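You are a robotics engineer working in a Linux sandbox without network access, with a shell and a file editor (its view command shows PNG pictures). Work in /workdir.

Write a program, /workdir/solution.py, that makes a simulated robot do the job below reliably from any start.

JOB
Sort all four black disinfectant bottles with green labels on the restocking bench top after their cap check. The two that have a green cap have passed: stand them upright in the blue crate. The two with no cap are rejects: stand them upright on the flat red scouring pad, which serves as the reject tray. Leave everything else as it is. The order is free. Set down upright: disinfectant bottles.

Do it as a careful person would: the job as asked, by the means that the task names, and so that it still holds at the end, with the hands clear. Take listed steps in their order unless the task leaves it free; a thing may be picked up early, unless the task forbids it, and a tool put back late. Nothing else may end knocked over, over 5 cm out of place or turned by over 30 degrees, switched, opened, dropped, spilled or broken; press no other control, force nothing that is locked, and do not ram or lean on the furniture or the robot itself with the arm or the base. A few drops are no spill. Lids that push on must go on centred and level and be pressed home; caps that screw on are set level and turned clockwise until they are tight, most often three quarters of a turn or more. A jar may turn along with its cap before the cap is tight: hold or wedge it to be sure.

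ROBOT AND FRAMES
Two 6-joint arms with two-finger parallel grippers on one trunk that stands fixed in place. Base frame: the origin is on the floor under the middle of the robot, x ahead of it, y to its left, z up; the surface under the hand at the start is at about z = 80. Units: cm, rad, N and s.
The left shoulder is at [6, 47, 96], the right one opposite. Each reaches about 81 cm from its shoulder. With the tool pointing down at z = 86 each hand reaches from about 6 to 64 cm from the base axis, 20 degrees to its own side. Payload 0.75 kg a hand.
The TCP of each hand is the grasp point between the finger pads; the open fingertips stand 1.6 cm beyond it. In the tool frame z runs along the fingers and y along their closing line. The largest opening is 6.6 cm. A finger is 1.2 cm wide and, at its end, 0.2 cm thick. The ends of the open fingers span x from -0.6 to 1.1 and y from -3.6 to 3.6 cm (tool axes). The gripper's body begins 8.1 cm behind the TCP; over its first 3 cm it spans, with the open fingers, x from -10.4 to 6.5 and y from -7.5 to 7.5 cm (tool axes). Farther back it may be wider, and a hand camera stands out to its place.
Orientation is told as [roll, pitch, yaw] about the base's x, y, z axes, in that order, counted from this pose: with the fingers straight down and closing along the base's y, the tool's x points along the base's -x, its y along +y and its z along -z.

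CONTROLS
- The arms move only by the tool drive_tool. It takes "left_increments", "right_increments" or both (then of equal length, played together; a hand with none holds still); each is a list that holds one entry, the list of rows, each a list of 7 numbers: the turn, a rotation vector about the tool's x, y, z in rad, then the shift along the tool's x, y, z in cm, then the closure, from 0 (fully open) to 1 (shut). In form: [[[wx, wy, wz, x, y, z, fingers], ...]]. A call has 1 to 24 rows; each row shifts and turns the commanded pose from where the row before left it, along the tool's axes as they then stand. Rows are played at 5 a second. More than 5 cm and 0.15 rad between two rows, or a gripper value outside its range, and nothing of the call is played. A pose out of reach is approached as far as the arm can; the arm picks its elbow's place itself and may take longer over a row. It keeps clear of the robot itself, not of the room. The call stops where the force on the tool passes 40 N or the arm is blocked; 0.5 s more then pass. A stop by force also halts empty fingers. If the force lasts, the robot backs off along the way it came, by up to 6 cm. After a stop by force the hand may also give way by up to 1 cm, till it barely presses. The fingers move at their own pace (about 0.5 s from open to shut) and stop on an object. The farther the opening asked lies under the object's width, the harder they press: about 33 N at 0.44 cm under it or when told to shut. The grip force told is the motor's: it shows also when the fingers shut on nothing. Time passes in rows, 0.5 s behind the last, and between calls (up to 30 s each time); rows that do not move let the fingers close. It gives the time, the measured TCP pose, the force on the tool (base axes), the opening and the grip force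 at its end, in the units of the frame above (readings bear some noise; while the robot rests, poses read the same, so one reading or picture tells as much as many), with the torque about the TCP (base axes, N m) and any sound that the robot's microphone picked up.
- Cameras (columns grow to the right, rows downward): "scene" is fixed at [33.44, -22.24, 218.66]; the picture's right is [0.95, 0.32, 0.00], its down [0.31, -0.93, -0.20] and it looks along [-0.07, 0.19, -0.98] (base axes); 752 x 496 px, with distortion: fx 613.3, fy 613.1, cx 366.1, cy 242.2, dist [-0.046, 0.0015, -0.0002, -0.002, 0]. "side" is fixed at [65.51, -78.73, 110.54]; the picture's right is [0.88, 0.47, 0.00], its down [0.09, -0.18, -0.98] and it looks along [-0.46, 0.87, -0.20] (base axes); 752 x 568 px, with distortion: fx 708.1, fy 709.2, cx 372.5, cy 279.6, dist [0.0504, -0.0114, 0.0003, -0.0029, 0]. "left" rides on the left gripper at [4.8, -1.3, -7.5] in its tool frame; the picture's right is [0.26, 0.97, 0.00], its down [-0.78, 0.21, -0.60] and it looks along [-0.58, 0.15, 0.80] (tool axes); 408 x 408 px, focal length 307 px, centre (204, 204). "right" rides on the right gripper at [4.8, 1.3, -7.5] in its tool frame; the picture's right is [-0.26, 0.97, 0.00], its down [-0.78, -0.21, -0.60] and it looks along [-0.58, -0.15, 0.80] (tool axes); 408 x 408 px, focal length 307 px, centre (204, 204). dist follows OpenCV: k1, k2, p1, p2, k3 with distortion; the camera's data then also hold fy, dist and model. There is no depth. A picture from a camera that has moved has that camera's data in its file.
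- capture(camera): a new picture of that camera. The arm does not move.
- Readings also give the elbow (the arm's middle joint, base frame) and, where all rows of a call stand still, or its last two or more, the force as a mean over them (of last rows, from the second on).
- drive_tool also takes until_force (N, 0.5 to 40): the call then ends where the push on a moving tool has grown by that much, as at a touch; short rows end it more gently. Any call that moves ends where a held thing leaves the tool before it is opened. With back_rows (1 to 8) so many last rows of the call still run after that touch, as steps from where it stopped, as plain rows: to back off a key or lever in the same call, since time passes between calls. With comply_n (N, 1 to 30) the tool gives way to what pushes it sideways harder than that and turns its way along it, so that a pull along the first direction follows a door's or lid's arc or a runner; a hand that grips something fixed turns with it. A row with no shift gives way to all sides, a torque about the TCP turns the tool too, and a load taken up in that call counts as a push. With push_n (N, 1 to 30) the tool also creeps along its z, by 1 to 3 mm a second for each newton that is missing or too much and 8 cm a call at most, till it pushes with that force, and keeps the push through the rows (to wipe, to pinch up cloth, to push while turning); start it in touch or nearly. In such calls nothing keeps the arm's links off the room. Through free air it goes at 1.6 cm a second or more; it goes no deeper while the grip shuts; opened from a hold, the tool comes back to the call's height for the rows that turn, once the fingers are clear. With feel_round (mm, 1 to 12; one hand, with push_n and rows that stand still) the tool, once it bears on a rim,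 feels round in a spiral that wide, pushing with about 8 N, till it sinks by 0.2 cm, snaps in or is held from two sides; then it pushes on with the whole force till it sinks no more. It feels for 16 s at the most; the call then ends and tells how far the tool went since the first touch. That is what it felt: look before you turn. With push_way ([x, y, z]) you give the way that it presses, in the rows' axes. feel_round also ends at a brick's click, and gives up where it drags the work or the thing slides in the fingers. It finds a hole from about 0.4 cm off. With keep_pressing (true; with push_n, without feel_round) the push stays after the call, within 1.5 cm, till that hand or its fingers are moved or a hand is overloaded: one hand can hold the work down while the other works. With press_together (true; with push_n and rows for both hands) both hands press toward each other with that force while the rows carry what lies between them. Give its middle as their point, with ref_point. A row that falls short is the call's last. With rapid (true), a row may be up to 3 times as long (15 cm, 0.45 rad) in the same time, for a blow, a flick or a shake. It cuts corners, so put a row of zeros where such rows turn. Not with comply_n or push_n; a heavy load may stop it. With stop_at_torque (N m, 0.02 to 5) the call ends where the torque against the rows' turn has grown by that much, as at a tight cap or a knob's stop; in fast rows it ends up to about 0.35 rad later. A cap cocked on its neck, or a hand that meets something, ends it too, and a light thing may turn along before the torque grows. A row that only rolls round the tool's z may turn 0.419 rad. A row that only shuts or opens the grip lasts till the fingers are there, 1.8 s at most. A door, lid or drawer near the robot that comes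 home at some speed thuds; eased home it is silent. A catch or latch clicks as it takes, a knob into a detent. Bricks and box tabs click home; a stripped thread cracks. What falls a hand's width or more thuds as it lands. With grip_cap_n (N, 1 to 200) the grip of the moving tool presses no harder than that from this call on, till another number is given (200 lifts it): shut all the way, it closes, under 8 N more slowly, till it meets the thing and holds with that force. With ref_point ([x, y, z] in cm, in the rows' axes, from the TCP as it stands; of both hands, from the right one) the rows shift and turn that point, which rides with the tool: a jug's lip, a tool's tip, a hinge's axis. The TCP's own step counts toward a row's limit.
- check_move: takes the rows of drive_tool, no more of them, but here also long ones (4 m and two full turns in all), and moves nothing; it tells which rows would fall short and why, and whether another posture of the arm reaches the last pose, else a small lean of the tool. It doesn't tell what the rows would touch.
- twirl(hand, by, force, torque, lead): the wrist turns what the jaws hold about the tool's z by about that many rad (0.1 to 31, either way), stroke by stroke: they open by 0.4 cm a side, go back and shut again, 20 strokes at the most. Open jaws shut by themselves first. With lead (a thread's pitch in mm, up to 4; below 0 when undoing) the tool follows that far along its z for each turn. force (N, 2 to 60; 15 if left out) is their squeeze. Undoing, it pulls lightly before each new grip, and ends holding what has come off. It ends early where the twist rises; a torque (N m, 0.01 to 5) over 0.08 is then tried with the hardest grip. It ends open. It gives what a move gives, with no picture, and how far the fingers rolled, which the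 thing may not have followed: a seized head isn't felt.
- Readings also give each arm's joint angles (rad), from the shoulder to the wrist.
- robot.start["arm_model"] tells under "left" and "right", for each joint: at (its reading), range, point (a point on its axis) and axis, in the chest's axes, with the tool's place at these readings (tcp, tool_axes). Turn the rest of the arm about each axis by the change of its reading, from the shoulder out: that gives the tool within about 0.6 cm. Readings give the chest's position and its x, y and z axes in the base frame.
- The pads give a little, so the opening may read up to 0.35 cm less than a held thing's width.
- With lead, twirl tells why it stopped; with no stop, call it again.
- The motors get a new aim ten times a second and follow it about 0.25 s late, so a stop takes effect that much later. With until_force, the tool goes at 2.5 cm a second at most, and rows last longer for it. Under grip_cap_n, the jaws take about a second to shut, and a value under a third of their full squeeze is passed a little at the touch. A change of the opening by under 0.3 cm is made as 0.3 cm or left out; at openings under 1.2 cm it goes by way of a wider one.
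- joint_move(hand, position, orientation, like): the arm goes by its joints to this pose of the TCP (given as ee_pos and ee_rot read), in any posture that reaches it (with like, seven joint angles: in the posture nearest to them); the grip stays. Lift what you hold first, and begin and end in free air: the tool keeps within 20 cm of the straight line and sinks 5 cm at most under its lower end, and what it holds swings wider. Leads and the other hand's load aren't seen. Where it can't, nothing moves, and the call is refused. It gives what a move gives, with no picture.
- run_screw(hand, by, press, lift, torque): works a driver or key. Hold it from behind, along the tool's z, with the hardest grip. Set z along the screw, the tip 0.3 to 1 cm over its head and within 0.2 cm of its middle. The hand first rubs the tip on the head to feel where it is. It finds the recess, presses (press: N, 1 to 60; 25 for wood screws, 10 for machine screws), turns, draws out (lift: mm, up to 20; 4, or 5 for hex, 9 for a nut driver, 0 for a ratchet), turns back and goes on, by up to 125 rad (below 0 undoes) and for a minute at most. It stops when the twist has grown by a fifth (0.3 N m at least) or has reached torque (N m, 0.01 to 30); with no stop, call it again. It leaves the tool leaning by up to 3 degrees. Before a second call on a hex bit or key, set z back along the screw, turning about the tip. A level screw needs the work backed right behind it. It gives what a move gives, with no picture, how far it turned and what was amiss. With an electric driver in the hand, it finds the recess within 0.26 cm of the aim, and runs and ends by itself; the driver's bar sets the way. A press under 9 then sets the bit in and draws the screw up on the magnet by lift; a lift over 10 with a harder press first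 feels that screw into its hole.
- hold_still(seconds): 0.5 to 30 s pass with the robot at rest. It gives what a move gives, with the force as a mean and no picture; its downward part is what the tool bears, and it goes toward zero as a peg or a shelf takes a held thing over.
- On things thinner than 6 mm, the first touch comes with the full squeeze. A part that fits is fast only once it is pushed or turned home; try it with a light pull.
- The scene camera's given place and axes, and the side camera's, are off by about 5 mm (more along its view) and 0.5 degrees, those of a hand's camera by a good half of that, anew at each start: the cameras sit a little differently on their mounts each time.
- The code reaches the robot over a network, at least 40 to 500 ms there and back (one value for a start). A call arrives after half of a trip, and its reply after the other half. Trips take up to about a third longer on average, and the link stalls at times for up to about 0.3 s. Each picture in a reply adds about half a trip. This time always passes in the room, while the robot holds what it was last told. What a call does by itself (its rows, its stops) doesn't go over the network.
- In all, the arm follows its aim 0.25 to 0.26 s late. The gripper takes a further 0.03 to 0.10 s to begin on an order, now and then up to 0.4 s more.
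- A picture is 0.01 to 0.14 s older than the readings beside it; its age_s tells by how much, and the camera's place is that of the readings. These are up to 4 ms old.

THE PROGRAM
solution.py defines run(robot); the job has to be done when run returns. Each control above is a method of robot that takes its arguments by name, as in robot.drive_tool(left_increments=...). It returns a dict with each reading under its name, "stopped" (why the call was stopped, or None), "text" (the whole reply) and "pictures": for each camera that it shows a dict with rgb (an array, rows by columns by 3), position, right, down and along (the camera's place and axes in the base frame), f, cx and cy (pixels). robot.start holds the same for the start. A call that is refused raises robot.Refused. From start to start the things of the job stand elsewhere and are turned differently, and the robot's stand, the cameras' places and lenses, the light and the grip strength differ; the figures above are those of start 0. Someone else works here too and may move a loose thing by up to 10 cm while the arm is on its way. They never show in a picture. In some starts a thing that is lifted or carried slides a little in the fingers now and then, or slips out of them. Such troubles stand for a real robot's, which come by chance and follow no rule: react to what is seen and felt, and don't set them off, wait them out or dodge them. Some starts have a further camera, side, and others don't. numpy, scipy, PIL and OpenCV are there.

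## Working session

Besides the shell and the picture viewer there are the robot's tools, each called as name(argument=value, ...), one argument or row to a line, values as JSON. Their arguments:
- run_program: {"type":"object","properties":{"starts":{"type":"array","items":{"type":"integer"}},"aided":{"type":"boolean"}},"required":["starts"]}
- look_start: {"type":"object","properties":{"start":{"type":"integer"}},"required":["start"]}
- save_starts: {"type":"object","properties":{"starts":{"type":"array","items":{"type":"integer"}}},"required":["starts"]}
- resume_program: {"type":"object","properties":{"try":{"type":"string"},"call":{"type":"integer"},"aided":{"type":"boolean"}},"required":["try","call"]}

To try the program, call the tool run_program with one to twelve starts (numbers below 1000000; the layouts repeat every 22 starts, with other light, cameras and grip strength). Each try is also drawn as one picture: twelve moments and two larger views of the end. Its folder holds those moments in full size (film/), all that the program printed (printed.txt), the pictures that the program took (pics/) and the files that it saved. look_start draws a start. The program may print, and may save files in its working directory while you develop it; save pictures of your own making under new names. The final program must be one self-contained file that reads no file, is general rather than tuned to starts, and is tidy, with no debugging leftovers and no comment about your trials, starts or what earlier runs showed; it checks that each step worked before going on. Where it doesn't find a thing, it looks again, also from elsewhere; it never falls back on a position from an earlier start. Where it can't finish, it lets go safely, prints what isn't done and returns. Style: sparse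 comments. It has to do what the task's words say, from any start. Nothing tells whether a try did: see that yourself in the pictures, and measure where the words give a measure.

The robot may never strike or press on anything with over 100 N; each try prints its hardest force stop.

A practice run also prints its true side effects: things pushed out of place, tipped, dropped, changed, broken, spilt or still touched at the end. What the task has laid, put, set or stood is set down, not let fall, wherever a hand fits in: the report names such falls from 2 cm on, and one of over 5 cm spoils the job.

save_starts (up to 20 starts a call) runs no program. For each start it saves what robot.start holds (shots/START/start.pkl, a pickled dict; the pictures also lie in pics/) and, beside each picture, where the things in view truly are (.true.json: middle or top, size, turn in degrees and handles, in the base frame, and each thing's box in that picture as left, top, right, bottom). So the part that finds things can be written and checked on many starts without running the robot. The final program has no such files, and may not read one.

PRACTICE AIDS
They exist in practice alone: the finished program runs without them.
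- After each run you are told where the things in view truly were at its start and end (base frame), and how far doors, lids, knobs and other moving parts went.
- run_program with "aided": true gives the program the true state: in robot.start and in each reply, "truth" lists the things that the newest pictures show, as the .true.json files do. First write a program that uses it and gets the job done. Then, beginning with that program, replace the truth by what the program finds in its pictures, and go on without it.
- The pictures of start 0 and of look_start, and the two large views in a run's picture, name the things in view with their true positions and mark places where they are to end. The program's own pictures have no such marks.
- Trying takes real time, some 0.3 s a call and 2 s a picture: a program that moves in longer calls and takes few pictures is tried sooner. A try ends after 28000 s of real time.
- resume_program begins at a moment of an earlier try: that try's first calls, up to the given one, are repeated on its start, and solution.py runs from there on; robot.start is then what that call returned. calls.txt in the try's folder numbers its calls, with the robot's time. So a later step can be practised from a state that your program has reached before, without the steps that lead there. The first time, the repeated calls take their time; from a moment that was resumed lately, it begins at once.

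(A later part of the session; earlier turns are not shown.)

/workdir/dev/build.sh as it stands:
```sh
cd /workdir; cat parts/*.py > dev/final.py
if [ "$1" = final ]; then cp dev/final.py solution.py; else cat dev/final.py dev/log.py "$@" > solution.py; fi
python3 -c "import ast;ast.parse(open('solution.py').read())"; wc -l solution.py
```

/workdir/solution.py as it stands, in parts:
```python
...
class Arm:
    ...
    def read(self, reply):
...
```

resume_program(
  try="037_start164",
  call=4,
)

```text
start 164: the program ran to its end; ended at 589 s after 307 calls; force stops 0; side effects: none; picture: runs/038_start164/film.png
truly, at the start (base frame, cm): pine disinfectant bottle middle [32.8, 10.2, 89.3], turned -45.0 degrees; crate top [57.9, 7.3, 81.2], turned 91.0 degrees; pine disinfectant bottle middle [39.5, -2.2, 89.3], turned -75.0 degrees; pine disinfectant bottle middle [34.8, -19.3, 89.3], turned -104.0 degrees; scouring pad middle [61.8, -37.1, 80.5], turned -82.0 degrees; pine disinfectant bottle middle [49.9, -25.4, 89.3], turned -180.0 degrees; pine disinfectant cap middle [32.8, 10.2, 97.9], turned -45.0 degrees; pine disinfectant cap middle [39.5, -2.2, 97.9], turned -75.0 degrees; plastic crate middle [57.9, 7.3, 86.0], turned 91.0 degrees; bathroom cleaner cap middle [60.0, -65.0, 104.0], turned -95.0 degrees
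truly, at the end (base frame, cm): pine disinfectant bottle middle [52.8, 16.3, 90.5], turned -25.0 degrees; crate top [58.1, 7.3, 81.2], turned 91.0 degrees; pine disinfectant bottle middle [54.0, 1.4, 90.5], turned -172.0 degrees; pine disinfectant bottle middle [61.5, -32.6, 90.1], turned -136.0 degrees; scouring pad middle [61.8, -37.1, 80.4], turned -82.0 degrees; pine disinfectant bottle middle [60.9, -40.5, 90.0], turned 166.0 degrees; bathroom cleaner cap middle [60.0, -65.0, 104.0], turned -95.0 degrees; pine disinfectant cap middle [52.8, 16.3, 99.1], turned -25.0 degrees
truly, parts that move: kitchen scale tare button slides from 0 (shut) to 2 (open) mm: -0 at the start, -0 to -0 on the way, -0 at the end; print key slides from 0 (shut) to 4 (open) mm: -0 at the start, -0 to -0 on the way, -0 at the end; clear key slides from 0 (shut) to 4 (open) mm: -0 at the start, -0 to -0 on the way, -0 at the end; floor soap pump slides from 0 (shut) to 30 (open) mm: -0 at the start, -0 to -0 on the way, -0 at the end; checker power switch turns from 8 (shut) to -8 (open) degrees: -8 at the start, -8 to -8 on the way, -8 at the end; label printer lid turns from 0 (shut) to 105 (open) degrees: -0 at the start, -0 to -0 on the way, -0 at the end
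Looking again: stopped in row 2 (right hand): the held thing left the tool; the commanded pose is now the measured one
Looking again: stopped in row 7 (left hand): the held thing left the tool; the commanded pose is now the measured one
Looking again: the hand camera does not show the bottle where it should be
Looking again: stopped in row 8 (left hand): the held thing left the tool; the commanded pose is now the measured one
The capped bottles stand in the crate and the open ones on the pad.
```

```bash
cd /workdir && sh dev/build.sh final && wc -l solution.py && awk 'length>120{print FILENAME": "FNR}' solution.py; python -m pyflakes solution.py 2>&1 | head; python -c "import ast;ast.parse(open('/workdir/solution.py').read());print('ok')"; grep -n "open(\|print(\|#" solution.py | head -80
```

```text
1356 solution.py
1356 solution.py
python3.13: No module named pyflakes
ok
51:    pad: np.ndarray  # x, y, heading of the long side
64:    earlier: list  # bottles seen before
65:    false_necks: list  # places at which no bottle could be found or reached
66:    mishap: bool = False  # a bottle may have fallen
105:# Seeing
108:BLACK = 2.1  # beyond this darkness, differences are only gloss
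109:# Circles (height, radius) whose hulls make up a bottle.
114:# Tool frame, y counted from a finger's inner face: its silhouette in the hand camera, and its root.
118:TRUNK_FRONT = 23.5  # dark shapes nearer than this belong to the robot
512:# Planning. A pose is [x, y, z, swing, lean]: the tool leans out from straight down,
513:# in a direction that is swung from the one pointing away from the shoulder.
519:# Balls (x, y, z, radius in the tool frame) that cover the open gripper.
871:# Motion
1004:# The job
1122:        # The neck's place in the tool frame: mid-pad, with the fingertips just above the shoulder.
1182:            print("Not done: an open bottle fell over, and what it spilt has not been wiped up.")
1274:                print("Still holding the bottle:", trouble)
1327:            print("Could not look over the bench:", trouble)
1331:            print("The capped bottles stand in the crate and the open ones on the pad.")
1347:            print("Looking again:", trouble)
1354:        print(f"Not done: the {kind} bottle at {bottle.foot[:2].round(1)} is not {place}.")
1356:        print(f"Not done: could not find {name}.")
```

```bash
cd /workdir && cat parts/10_head.py parts/40_move.py
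```

```text
"""Sort four disinfectant bottles: capped ones into the crate, open ones onto the pad."""
from contextlib import suppress
from copy import copy
from dataclasses import dataclass, field, replace
from itertools import product

import cv2
import numpy as np
from scipy.ndimage import binary_fill_holes, map_coordinates
from scipy.optimize import minimize
from scipy.sparse import coo_matrix
from scipy.sparse.csgraph import dijkstra
from scipy.spatial.transform import Rotation

BENCH_Z = 80.0
PAD_HALF, PAD_TOP = np.array([7.5, 5.0]), BENCH_Z + 0.9
CRATE_HALF, CRATE_INNER = np.array([17.0, 13.0]), np.array([15.1, 11.1])
CRATE_FLOOR, CRATE_RIM = BENCH_Z + 1.2, BENCH_Z + 12.0
BODY_R, BASE_R = 3.1, 2.7
WAIST_HEIGHT, GRIP_HEIGHT = 7.3, 17.7
UP = np.array([0.0, 0.0, 1.0])
NOWHERE = np.array([500.0, 0.0, 0.0])


@dataclass(eq=False)
class Bottle:
    foot: np.ndarray
    capped: bool
    axis: np.ndarray = field(default_factory=UP.copy)

    @property
    def neck(self):
        return self.foot + GRIP_HEIGHT * self.axis

    @property
    def waist(self):
        return self.foot + WAIST_HEIGHT * self.axis

    @property
    def lies(self):
        return self.axis[2] < 0.5

    def overlaps(self, other):
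        mine, theirs = (b.waist + np.outer([-4, 0, 4], b.axis) for b in (self, other))
        return min(distance(point, theirs) for point in mine) < 5.3


@dataclass
class World:
    bottles: list
    pad: np.ndarray  # x, y, heading of the long side
    crate: np.ndarray
    failed_grips: tuple = ()

    def without(self, bottle):
        return replace(self, bottles=[b for b in self.bottles if b is not bottle])

    def lacks(self, capped):
        return 2 - sum(b.capped == capped for b in self.bottles)


@dataclass
class Clues:
    earlier: list  # bottles seen before
    false_necks: list  # places at which no bottle could be found or reached
    mishap: bool = False  # a bottle may have fallen


def norm(v):
    return np.linalg.norm(v, axis=-1)


def unit(v):
    return v / np.maximum(norm(v), 1e-9)[..., None]


def planar_axes(frame):
    c, s = np.cos(frame[2]), np.sin(frame[2])
    return np.array([[c, s], [-s, c]])


def to_local(frame, xy):
    return (xy[..., :2] - frame[:2]) @ planar_axes(frame).T


def to_base(frame, local):
    return frame[:2] + np.asarray(local) @ planar_axes(frame)


def outside(frame, half, xy):
    """Signed distance from a rectangle."""
    over = np.abs(to_local(frame, xy)) - half
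    return norm(np.maximum(over, 0)) + np.minimum(over.max(-1), 0)


def floor_height(world, xy):
    on_pad = np.where(outside(world.pad, PAD_HALF, xy) < 0, PAD_TOP, BENCH_Z)
    return np.where(outside(world.crate, CRATE_HALF, xy) < 0, CRATE_FLOOR, on_pad)


def distance(xy, places):
    return min((norm(xy[:2] - place[:2]) for place in places), default=np.inf)


# Motion

HOMES = np.array([[25, 47, 112, 0, 0.2], [17, 36, 108, 0, 0.1], [17, 57, 110, 0, 0.1], [13, 31, 110, 0, 0.1]])
VANTAGES = np.array([[24, 28, 118, 0, 0.1], [20, 14, 118, 0, 0.1], [27, 37, 118, 0, 0.1]])
FIRM, LOOSE = 200, 9
OPENING, OVERTRAVEL = 6.6, 0.6


class Interrupted(Exception):
    """A step did not go as planned; the bench has to be looked at afresh."""


class Arm:
    def __init__(self, robot, hand):
        self.robot, self.hand, self.closure, self.squeeze = robot, hand, 0.0, FIRM
        mirror = [1, np.sign(SHOULDER[hand][1]), 1, 1, 1]
        self.homes, self.vantages = HOMES * mirror, VANTAGES * mirror
        self.read(robot.start)
        self.trust_readings()

    def read(self, reply):
        self.tcp = np.array(reply[self.hand + "_ee_pos"])
        self.axes = Rotation.from_euler("xyz", reply[self.hand + "_ee_rot"]).as_matrix() @ TOOL_DOWN
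        self.heading = np.arctan2(-self.axes[0, 1], self.axes[1, 1])
        self.width = reply[self.hand + "_width"]
        self.force = np.array(reply[self.hand + "_force"])
        self.elbow = np.array(reply[self.hand + "_elbow"])
        self.joints = reply[self.hand + "_joint angles"]

    def trust_readings(self):
        """Take the measured pose for the commanded one, which a stop leaves unknown."""
        lean = np.arctan2(-self.axes[2, 0], -self.axes[2, 2])
        self.pose = np.r_[self.tcp, swing_for(self.hand, self.tcp, self.heading), lean]
        self.command = self.tcp, self.axes
        self.exact = False

    def drive(self, poses):
        rows = []
        for pose in poses:
            place, axes = self.command
            self.pose, self.command = pose, (pose[:3], tool_axes(self.hand, pose))
            turn = Rotation.from_matrix(axes.T @ self.command[1]).as_rotvec()
            rows.append(np.r_[turn, axes.T @ (pose[:3] - place), self.closure].tolist())
        try:
            reply = self.robot.drive_tool(**{self.hand + "_increments": [rows]}, grip_cap_n=self.squeeze)
            self.read(reply)
            trouble = reply["stopped"] or next((key for key in reply if "out of reach" in key), None)
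        except self.robot.Refused as refusal:
            trouble = f"refused: {refusal}"
        if trouble:
            self.trust_readings()
            raise Interrupted(trouble)

    def follow(self, path, step=3.0):
        """Move through the poses, starting and ending each call gently."""
        path = np.array([self.pose] + list(path))
        heading = tool_axes(self.hand, path)[..., 1]
        change = np.diff(path, axis=0)
        turn = norm(np.diff(heading, axis=0)) + np.abs(change[:, 4])
        done = np.r_[0, np.cumsum(np.maximum(norm(change[:, :3]), 36 * turn) + 1e-6)] / step
        marks = np.linspace(0, done[-1], int(done[-1] / 18) + 2)
        for begin, end in zip(marks[:-1], marks[1:]):
            count = int(min(end - begin + 5, 3 * (end - begin) + 1))
            pace = np.minimum(np.minimum(np.arange(count) + 1, count - np.arange(count)), 4)
            at = begin + (end - begin) * np.cumsum(pace) / pace.sum()
            self.drive(np.stack([np.interp(at, done, column) for column in path.T], -1))

    def nudge(self, by, step=1.5):
        self.follow([shifted(self.pose, by)], step)

    def settle(self, place, within=0.2):
        """Make up for the joints' give until the reading is at the place."""
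        for gain in (0.85, 1.0, 1.0, 1.0):
            if norm(place - self.tcp) > within:
                self.nudge(gain * (place - self.tcp), 1.2)

    def fingers(self, closure, squeeze=FIRM):
        self.closure, self.squeeze = closure, squeeze
        self.drive([self.pose] * 2)

    def clasp(self, squeeze=FIRM):
        self.fingers(1.0, squeeze)
        self.trim_grip()

    def trim_grip(self):
        """Keep just the overtravel that the force needs, so that the fingers cannot flick their load away."""
        closure = 1 - (self.width - OVERTRAVEL) / OPENING
        if self.holds() and abs(closure - self.closure) > 0.03:
            self.fingers(closure, self.squeeze)

    def holds(self):
        return self.closure > 0 and self.width > max(OPENING * (1 - self.closure) + 0.12, 1.5)

    def touch_down(self, place):
        """Lower the load until it bears, which should be with the TCP at this place. Gives the height above it."""
        for _ in range(3):
            if norm((place - self.tcp)[:2]) > 0.25:
                self.nudge((place - self.tcp) * [1, 1, 0])
        self.nudge(min(place[2] + 3 - self.tcp[2], -0.8) * UP)
        heights, free = [self.tcp[2]], self.force[2]
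        while len(heights) < 30 and self.tcp[2] > place[2] - 2.5:
            above = self.tcp[2] - place[2]
            self.nudge((place - self.tcp) * [0.6, 0.6, 0] * (above > 1) - 0.4 * UP)
            heights.append(self.tcp[2])
            if heights[-2] - heights[-1] > 0.3:
                free = self.force[2]
            stalled = len(heights) > 3 and heights[-3] - heights[-1] < 0.2
            if stalled and self.force[2] - free > (0 if above < 0.7 else 5 if above < 1.8 else 14):
                break
        return self.tcp[2] - place[2]

    def park(self):
        if self.exact and norm(self.pose - self.home) < 1e-6:
            return
        self.follow([overhead(self.pose), self.home])
        if not self.exact:
            angles = Rotation.from_matrix(self.command[1] @ TOOL_DOWN).as_euler("xyz")
            with suppress(self.robot.Refused):
                self.read(self.robot.joint_move(hand=self.hand, position=self.home[:3].tolist(),
                                                orientation=angles.tolist(), like=self.joints))
            self.exact = True

    def withdraw(self):
        """Back away from whatever is between the fingers and go home."""
        if self.holds():
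            self.fingers(0.0)
        if self.pose[2] < TRAVEL_Z - 3:
            self.follow(way_out(self.hand, self.pose)[1:], 1.5)
        self.closure = 0.0
        self.park()
```

```bash
cd /workdir && cat parts/50_job.py
```

```text
# The job

class Lookout:
    """Keeps track of the bench as the scene camera sees it, and of where the hands find the same places."""

    def __init__(self, robot, arms):
        self.robot, self.arms = robot, arms
        self.seen = World([], NOWHERE, NOWHERE)
        self.places, self.offsets = np.zeros((2, 0, 2))
        self.clues, self.checked, self.vacated = Clues([], []), [], []
        self.sighted, self.failed_grips = None, ()
        self.mountings = {arm.hand: [] for arm in arms}
        for arm in arms:
            self.calibrate(arm, View(robot.start["pictures"][arm.hand]))

    def offset(self, place):
        def alike(a, b):
            return np.exp(-norm(a - b) / 150)

        mutual = alike(self.places[:, None], self.places) + 0.06 * np.eye(len(self.places))
        return np.r_[alike(self.places, place[:2]) @ np.linalg.solve(mutual, self.offsets), 0]

    def tie(self, seen, felt):
        self.places = np.vstack([self.places, seen[:2]])
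        self.offsets = np.vstack([self.offsets, (felt - seen)[:2]])

    def as_seen(self, bottle):
        return replace(bottle, foot=bottle.foot - self.offset(bottle.foot))

    def counterpart(self, bottle):
        foot = self.as_seen(bottle).foot
        close = [b for b in self.seen.bottles if norm((b.foot - foot)[:2]) < 5]
        return min(close, key=lambda b: norm(b.foot - foot), default=None)

    def world(self):
        pad, crate = (frame + self.offset(frame) for frame in (self.seen.pad, self.seen.crate))
        bottles = [replace(b, foot=b.foot + self.offset(b.foot)) for b in self.seen.bottles]
        return World(bottles, pad, crate, self.failed_grips)

    def calibrate(self, arm, view):
        if arm.width > 6.4:
            self.mountings[arm.hand].append(mounting_error(view, arm.tcp, arm.axes))
        view.eye += arm.axes @ np.median(self.mountings[arm.hand] or [np.zeros(3)], axis=0)

    def view(self, camera):
        view = View(self.robot.capture(camera=camera)["pictures"][camera])
        for arm in self.arms:
            if arm.hand == camera:
                self.calibrate(arm, view)
                hide_fingers(view, arm.tcp, arm.axes, arm.width)
            else:
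                view.hide_balls(*arm_balls(arm.hand, arm.tcp, arm.axes, arm.elbow))
        return view

    def outlooks(self):
        yield self.view("scene")
        if "side" in self.robot.start["pictures"]:
            yield self.view("side")
        for index, arm in product(range(len(VANTAGES)), self.arms):
            arm.follow([arm.vantages[index]])
            views = self.view("scene"), self.view(arm.hand)
            arm.park()
            yield from views

    def step_aside(self):
        """Send the arms to where they hide least from the scene camera; tells whether one had to move."""
        view, moved = View(self.robot.start["pictures"]["scene"]), False
        points = np.vstack([pad_box(self.seen.pad), box(self.seen.pad, PAD_HALF, PAD_TOP + GRIP_HEIGHT, -2)]
                           + [rings(BODY[1:3], b.foot, b.axis, 3) for b in self.seen.bottles])

        def hidden(hand, pose):
            view.hidden[:] = 0
            view.hide_balls(*arm_balls(hand, pose[:3], tool_axes(hand, pose), posture(hand, pose)[1]))
            return np.sum(~view.shows(view.project(points)))

        for arm in self.arms:
            best = min([arm.home, *arm.homes], key=lambda pose: hidden(arm.hand, pose))
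            moved |= best is not arm.home
            arm.home = best
            arm.park()
        return moved

    def missing(self):
        wanted = {"the pad": self.seen.pad is NOWHERE, "the crate": self.seen.crate is NOWHERE,
                  "a capped bottle": self.seen.lacks(True) > 0, "an open bottle": self.seen.lacks(False) > 0}
        return [name for name, lacking in wanted.items() if lacking]

    def survey(self):
        """Find everything afresh, with the arms out of the way."""
        untouched = [b for b in self.clues.earlier if b in self.seen.bottles]
        self.clues.earlier = untouched + ([self.as_seen(self.sighted)] if self.sighted else [])
        self.seen = World([], NOWHERE, NOWHERE)
        for view in self.outlooks():
            self.seen = spot_missing(view, self.seen, self.clues)
            if self.sighted and self.counterpart(self.sighted):
                self.tie(self.counterpart(self.sighted).foot, self.sighted.foot)
            self.sighted = None
            if not self.missing():
                break
        self.clues.earlier = self.seen.bottles
        self.clues.false_necks += [b.neck for b in self.seen.bottles if beyond_reach(b)]
        self.clues.mishap |= len(self.seen.bottles) < 4
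        return self.world()

    def glance(self, at_hand):
        """Notice what has been moved, apart from the bottle at the hand."""
        view = self.view("scene")
        cover_bottle(view, view.hidden, self.as_seen(at_hand), 15)
        self.seen = spot_changes(view, self.seen)
        return self.world()


class Transfer:
    """One bottle's way from where it stands to where it is to stand."""

    def __init__(self, lookout, arm, move):
        self.lookout, self.arm, self.move = lookout, arm, move
        self.capped, self.origin = move.bottle.capped, move.bottle.foot
        # The neck's place in the tool frame: mid-pad, with the fingertips just above the shoulder.
        self.seat = self.good_seat = np.array([-0.35, 0.0, 0.6 * np.cos(move.pick[4])])
        self.height_error = 0.0
        self.stance = move.bottle.axis
        self.axis, self.plumb_cant = UP, 0.0

    def sight(self, neck, reach, enough=0.42):
        view = self.lookout.view(self.arm.hand)
        bottle, support = sight_bottle(view, self.bottle_at(neck), reach)
        if support < enough or (cap_share(view, bottle.foot, bottle.axis) > 0.4) != self.capped:
            raise Interrupted("the hand camera does not show the bottle where it should be")
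        self.axis = bottle.axis
        return bottle.neck

    def bottle_at(self, neck):
        return Bottle(neck - GRIP_HEIGHT * self.stance, self.capped, self.stance)

    def approach(self):
        """Bring the open fingers round the neck, guided by the hand camera."""
        arm, lookout = self.arm, self.lookout
        grip, near, far = way_out(arm.hand, self.move.pick)
        seen = lookout.counterpart(self.move.bottle)
        lookout.seen = lookout.seen.without(seen)
        arm.follow([overhead(far), far])
        try:
            neck = self.sight(grip[:3], 3.5 if len(lookout.places) else 5.0)
        except Interrupted:
            lookout.clues.false_necks.append(seen.neck)
            raise
        if grip_room(arm.hand, grip, lookout.glance(self.bottle_at(neck))) < 0.5:
            raise Interrupted("something has come into the hand's way")
        arm.settle(neck + (near - grip)[:3], 0.6)
        neck = self.sight(neck, 2.0)
        if not seen.lies and norm((neck - grip[:3])[:2]) > 1.5 and distance(seen.foot, lookout.checked) > 1:
            lookout.checked.append(seen.foot)
            lookout.sighted = self.bottle_at(neck)
            raise Interrupted("the two cameras disagree on the bottle's place")
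        for _ in range(4):
            arm.settle(neck - arm.axes @ self.seat)
            neck = self.sight(neck, 1.5)
            if np.all(np.abs((neck - self.neck()) @ arm.axes) < [0.25, 0.4, 0.3]):
                break
        if not seen.lies:
            lookout.tie(seen.foot, neck)
            self.height_error, self.plumb_cant = neck[2] - grip[2], self.cant()
            self.origin = np.r_[neck[:2], self.origin[2]]
            lookout.vacated.append(self.origin)

    def grip(self, squeeze):
        self.arm.clasp(squeeze)
        if not 2.0 < self.arm.width < 4.2:
            self.arm.fingers(0.0)
            raise Interrupted("the fingers did not close on a neck")

    def swing_up(self):
        """Raise a lying bottle by its neck, held so lightly that it turns between the fingers."""
        arm, lying = self.arm, Bottle(self.neck() - GRIP_HEIGHT * self.axis, self.capped, self.axis)
        arc = righting_arc(arm.hand, lying, arm.heading, arm.pose[4], self.lookout.world())
        self.grip(LOOSE)
        if not self.capped:
            print("Not done: an open bottle fell over, and what it spilt has not been wiped up.")
        arm.follow(shifted(arc[1:], arm.pose[:3] - self.neck()), 1.5)
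        self.stance = self.axis = UP
        self.origin = self.move.put[:3] - GRIP_HEIGHT * UP

    def neck(self):
        return self.arm.tcp + self.arm.axes @ self.seat

    def cant(self):
        """The bottle's tilt toward one of the fingers."""
        return self.axis @ self.arm.axes[:, 1]

    def check_grip(self):
        self.arm.trim_grip()
        if not self.arm.holds():
            raise Interrupted("the bottle is not in the fingers")
        with suppress(Interrupted):
            self.seat = (self.sight(self.neck(), 0.7, 0.3) - self.arm.tcp) @ self.arm.axes

    def sits_well(self):
        return norm(self.seat - self.good_seat) < 1.0

    def goals(self, world):
        planned = self.move.put[:3] - GRIP_HEIGHT * UP
        on_bench = planned[2] < BENCH_Z + 0.5
        spots = bench_spots(world, self.origin) if on_bench else free_spots(self.capped, self.arm.hand, world)
        return sorted(spots, key=lambda spot: norm(spot - planned))

    def refuges(self, world):
        return sorted(bench_spots(world, self.origin), key=lambda spot: norm(spot - self.arm.tcp))[:12]

    def route(self, spots, world):
        """The way to the first of the spots that the present grip allows."""
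        hand, angles = self.arm.hand, self.move.put[3:]
        start = np.r_[self.neck() - self.height_error * UP, angles]
        start[2] = max(start[2], floor_height(world, start) + GRIP_HEIGHT + LIFT)
        for spot in spots:
            put = np.r_[spot + GRIP_HEIGHT * UP, angles]
            path = grip_room(hand, put, world) > 0.5 and carry_path(hand, start, shifted(put, LIFT * UP), world)
            if path:
                return path
        raise Interrupted("no free place can be reached with this grip")

    def carry_to(self, pose, step):
        """Bring the bottle's neck to the pose, allowing for the arm's sag and the bottle's seat in the fingers."""
        self.arm.follow([shifted(pose, self.arm.tcp - self.neck() + (self.height_error + SAG) * UP)], step)
        self.check_grip()
        low = pose[2] + self.height_error - self.neck()[2]
        if low > SAG and self.sits_well():
            self.arm.nudge((low - 0.5 * SAG) * UP)

    def lift(self):
        """Take the bottle up; tells whether it sits well in the fingers."""
        world = self.lookout.world()
        above = self.route(self.goals(world), world)[0]
        self.grip(FIRM)
        self.carry_to(above, 1.2)
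        return self.sits_well()

    def stand(self, above):
        """Set the bottle down under this pose and let go of it."""
        swung = np.clip(0.8 * GRIP_HEIGHT * (self.cant() - self.plumb_cant), -2.5, 2.5) * self.arm.axes[:, 1]
        neck = above[:3] + swung * [1, 1, 0] + (self.height_error - LIFT) * UP
        if self.arm.touch_down(neck + self.arm.tcp - self.neck()) > 1.8:
            self.check_grip()
            if self.neck()[2] - neck[2] > 1.8:
                raise Interrupted("the bottle met something on its way down")
        self.arm.fingers(0.0)
        self.lookout.sighted = self.bottle_at(self.sight(self.neck(), 2.0))

    def deliver(self, places):
        """Carry the bottle to one of the places, as they are on arrival, and stand it there."""
        for _ in range(4):
            world = self.lookout.glance(self.bottle_at(self.neck()))
            path = self.route(places(world), world)
            if norm((path[-1] - path[0])[:2]) < 1.2:
                return self.stand(path[-1])
            for pose in path[0 if path[0][2] + self.height_error - self.neck()[2] > 2 else 1:]:
                self.carry_to(pose, 2.0)
        raise Interrupted("the bottle's place keeps changing")

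    def run(self):
        self.approach()
        if self.move.bottle.lies:
            self.swing_up()
        tries = [self.goals] * 2 if self.lift() else []
        for places in tries + [self.refuges] * 2:
            try:
                return self.deliver(places)
            except Interrupted as trouble:
                if not self.arm.holds():
                    raise
                print("Still holding the bottle:", trouble)
        raise Interrupted("the bottle could not be brought to a free place")

    def set_down(self):
        drop = self.neck()[2] - GRIP_HEIGHT - floor_height(self.lookout.world(), self.neck())
        self.arm.touch_down(self.arm.tcp - (drop - self.height_error) * UP)

    def finish(self):
        """Leave the bottle at rest and the hand empty and at home, whatever has happened."""
        if self.arm.holds():
            with suppress(Interrupted):
                self.set_down()
        for _ in range(3):
            with suppress(Interrupted):
                return self.arm.withdraw()


class Shunt(Transfer):
    """A lying bottle's way out of a tight place."""

    def run(self):
        arm, bottle = self.arm, self.move.bottle
        far = way_out(arm.hand, self.move.pick)[2]
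        arm.follow([overhead(far), far])
        for reach, height in ((3.5, 7.0), (2.0, 4.5), (1.0, 3.0), (1.0, 0.6)):
            bottle, support = sight_bottle(self.lookout.view(arm.hand), bottle, reach)
            if support < (0.4 if reach > 2 else 0.25):
                raise Interrupted("the hand camera does not show the bottle where it should be")
            arm.settle(bottle.waist + height * UP)
        arm.clasp()
        if arm.width < 4.8:
            raise Interrupted("the fingers did not close on the bottle's waist")
        change = self.move.put - self.move.pick
        goal, raised = arm.tcp + change[:3], shifted(arm.pose, 2.5 * UP)
        arm.follow([raised, raised + change], 1.0)
        arm.touch_down(goal)

    def set_down(self):
        self.arm.fingers(0.0)


def run(robot):
    arms = {hand: Arm(robot, hand) for hand in SHOULDER}
    lookout = Lookout(robot, list(arms.values()))
    margin, waiting, idle = BASE_R, [], 0
    for rounds_left in range(24, -1, -1):
        try:
            for arm in arms.values():
                arm.park()
            world = lookout.survey()
            if lookout.step_aside():
                world = lookout.survey()
        except Interrupted as trouble:
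            print("Could not look over the bench:", trouble)
            continue
        waiting = unsorted(world, margin)
        if not waiting and not lookout.missing():
            print("The capped bottles stand in the crate and the open ones on the pad.")
            break
        standing = [b for b in waiting if not b.lies]
        move = rounds_left and (righting_move(world, lookout.vacated) or shunting_move(world, lookout.vacated)
                                or next_move(world, standing) or relay_move(world, standing))
        if not move or outside(world.pad, PAD_HALF, move.bottle.foot) < -2:
            margin = max(margin - 0.25, 2.0)
        if not move:
            idle += 1
            if idle == 3:
                break
            continue
        transfer = (Shunt if move.by_waist else Transfer)(lookout, arms[move.hand], move)
        try:
            transfer.run()
        except Interrupted as trouble:
            print("Looking again:", trouble)
            lookout.clues.mishap = True
            lookout.failed_grips += (move.pick,)
        finally:
            transfer.finish()
    for bottle in waiting:
        kind, place = ("capped", "in the crate") if bottle.capped else ("open", "on the pad")
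        print(f"Not done: the {kind} bottle at {bottle.foot[:2].round(1)} is not {place}.")
    for name in lookout.missing():
        print(f"Not done: could not find {name}.")
```

```bash
cd /workdir && cat parts/*.py | cmp - solution.py && cp solution.py dev/final_039.py && grep -c "" solution.py; grep -n "truth\|pickle\|imwrite\|\.save" solution.py
```

```text
1356
```

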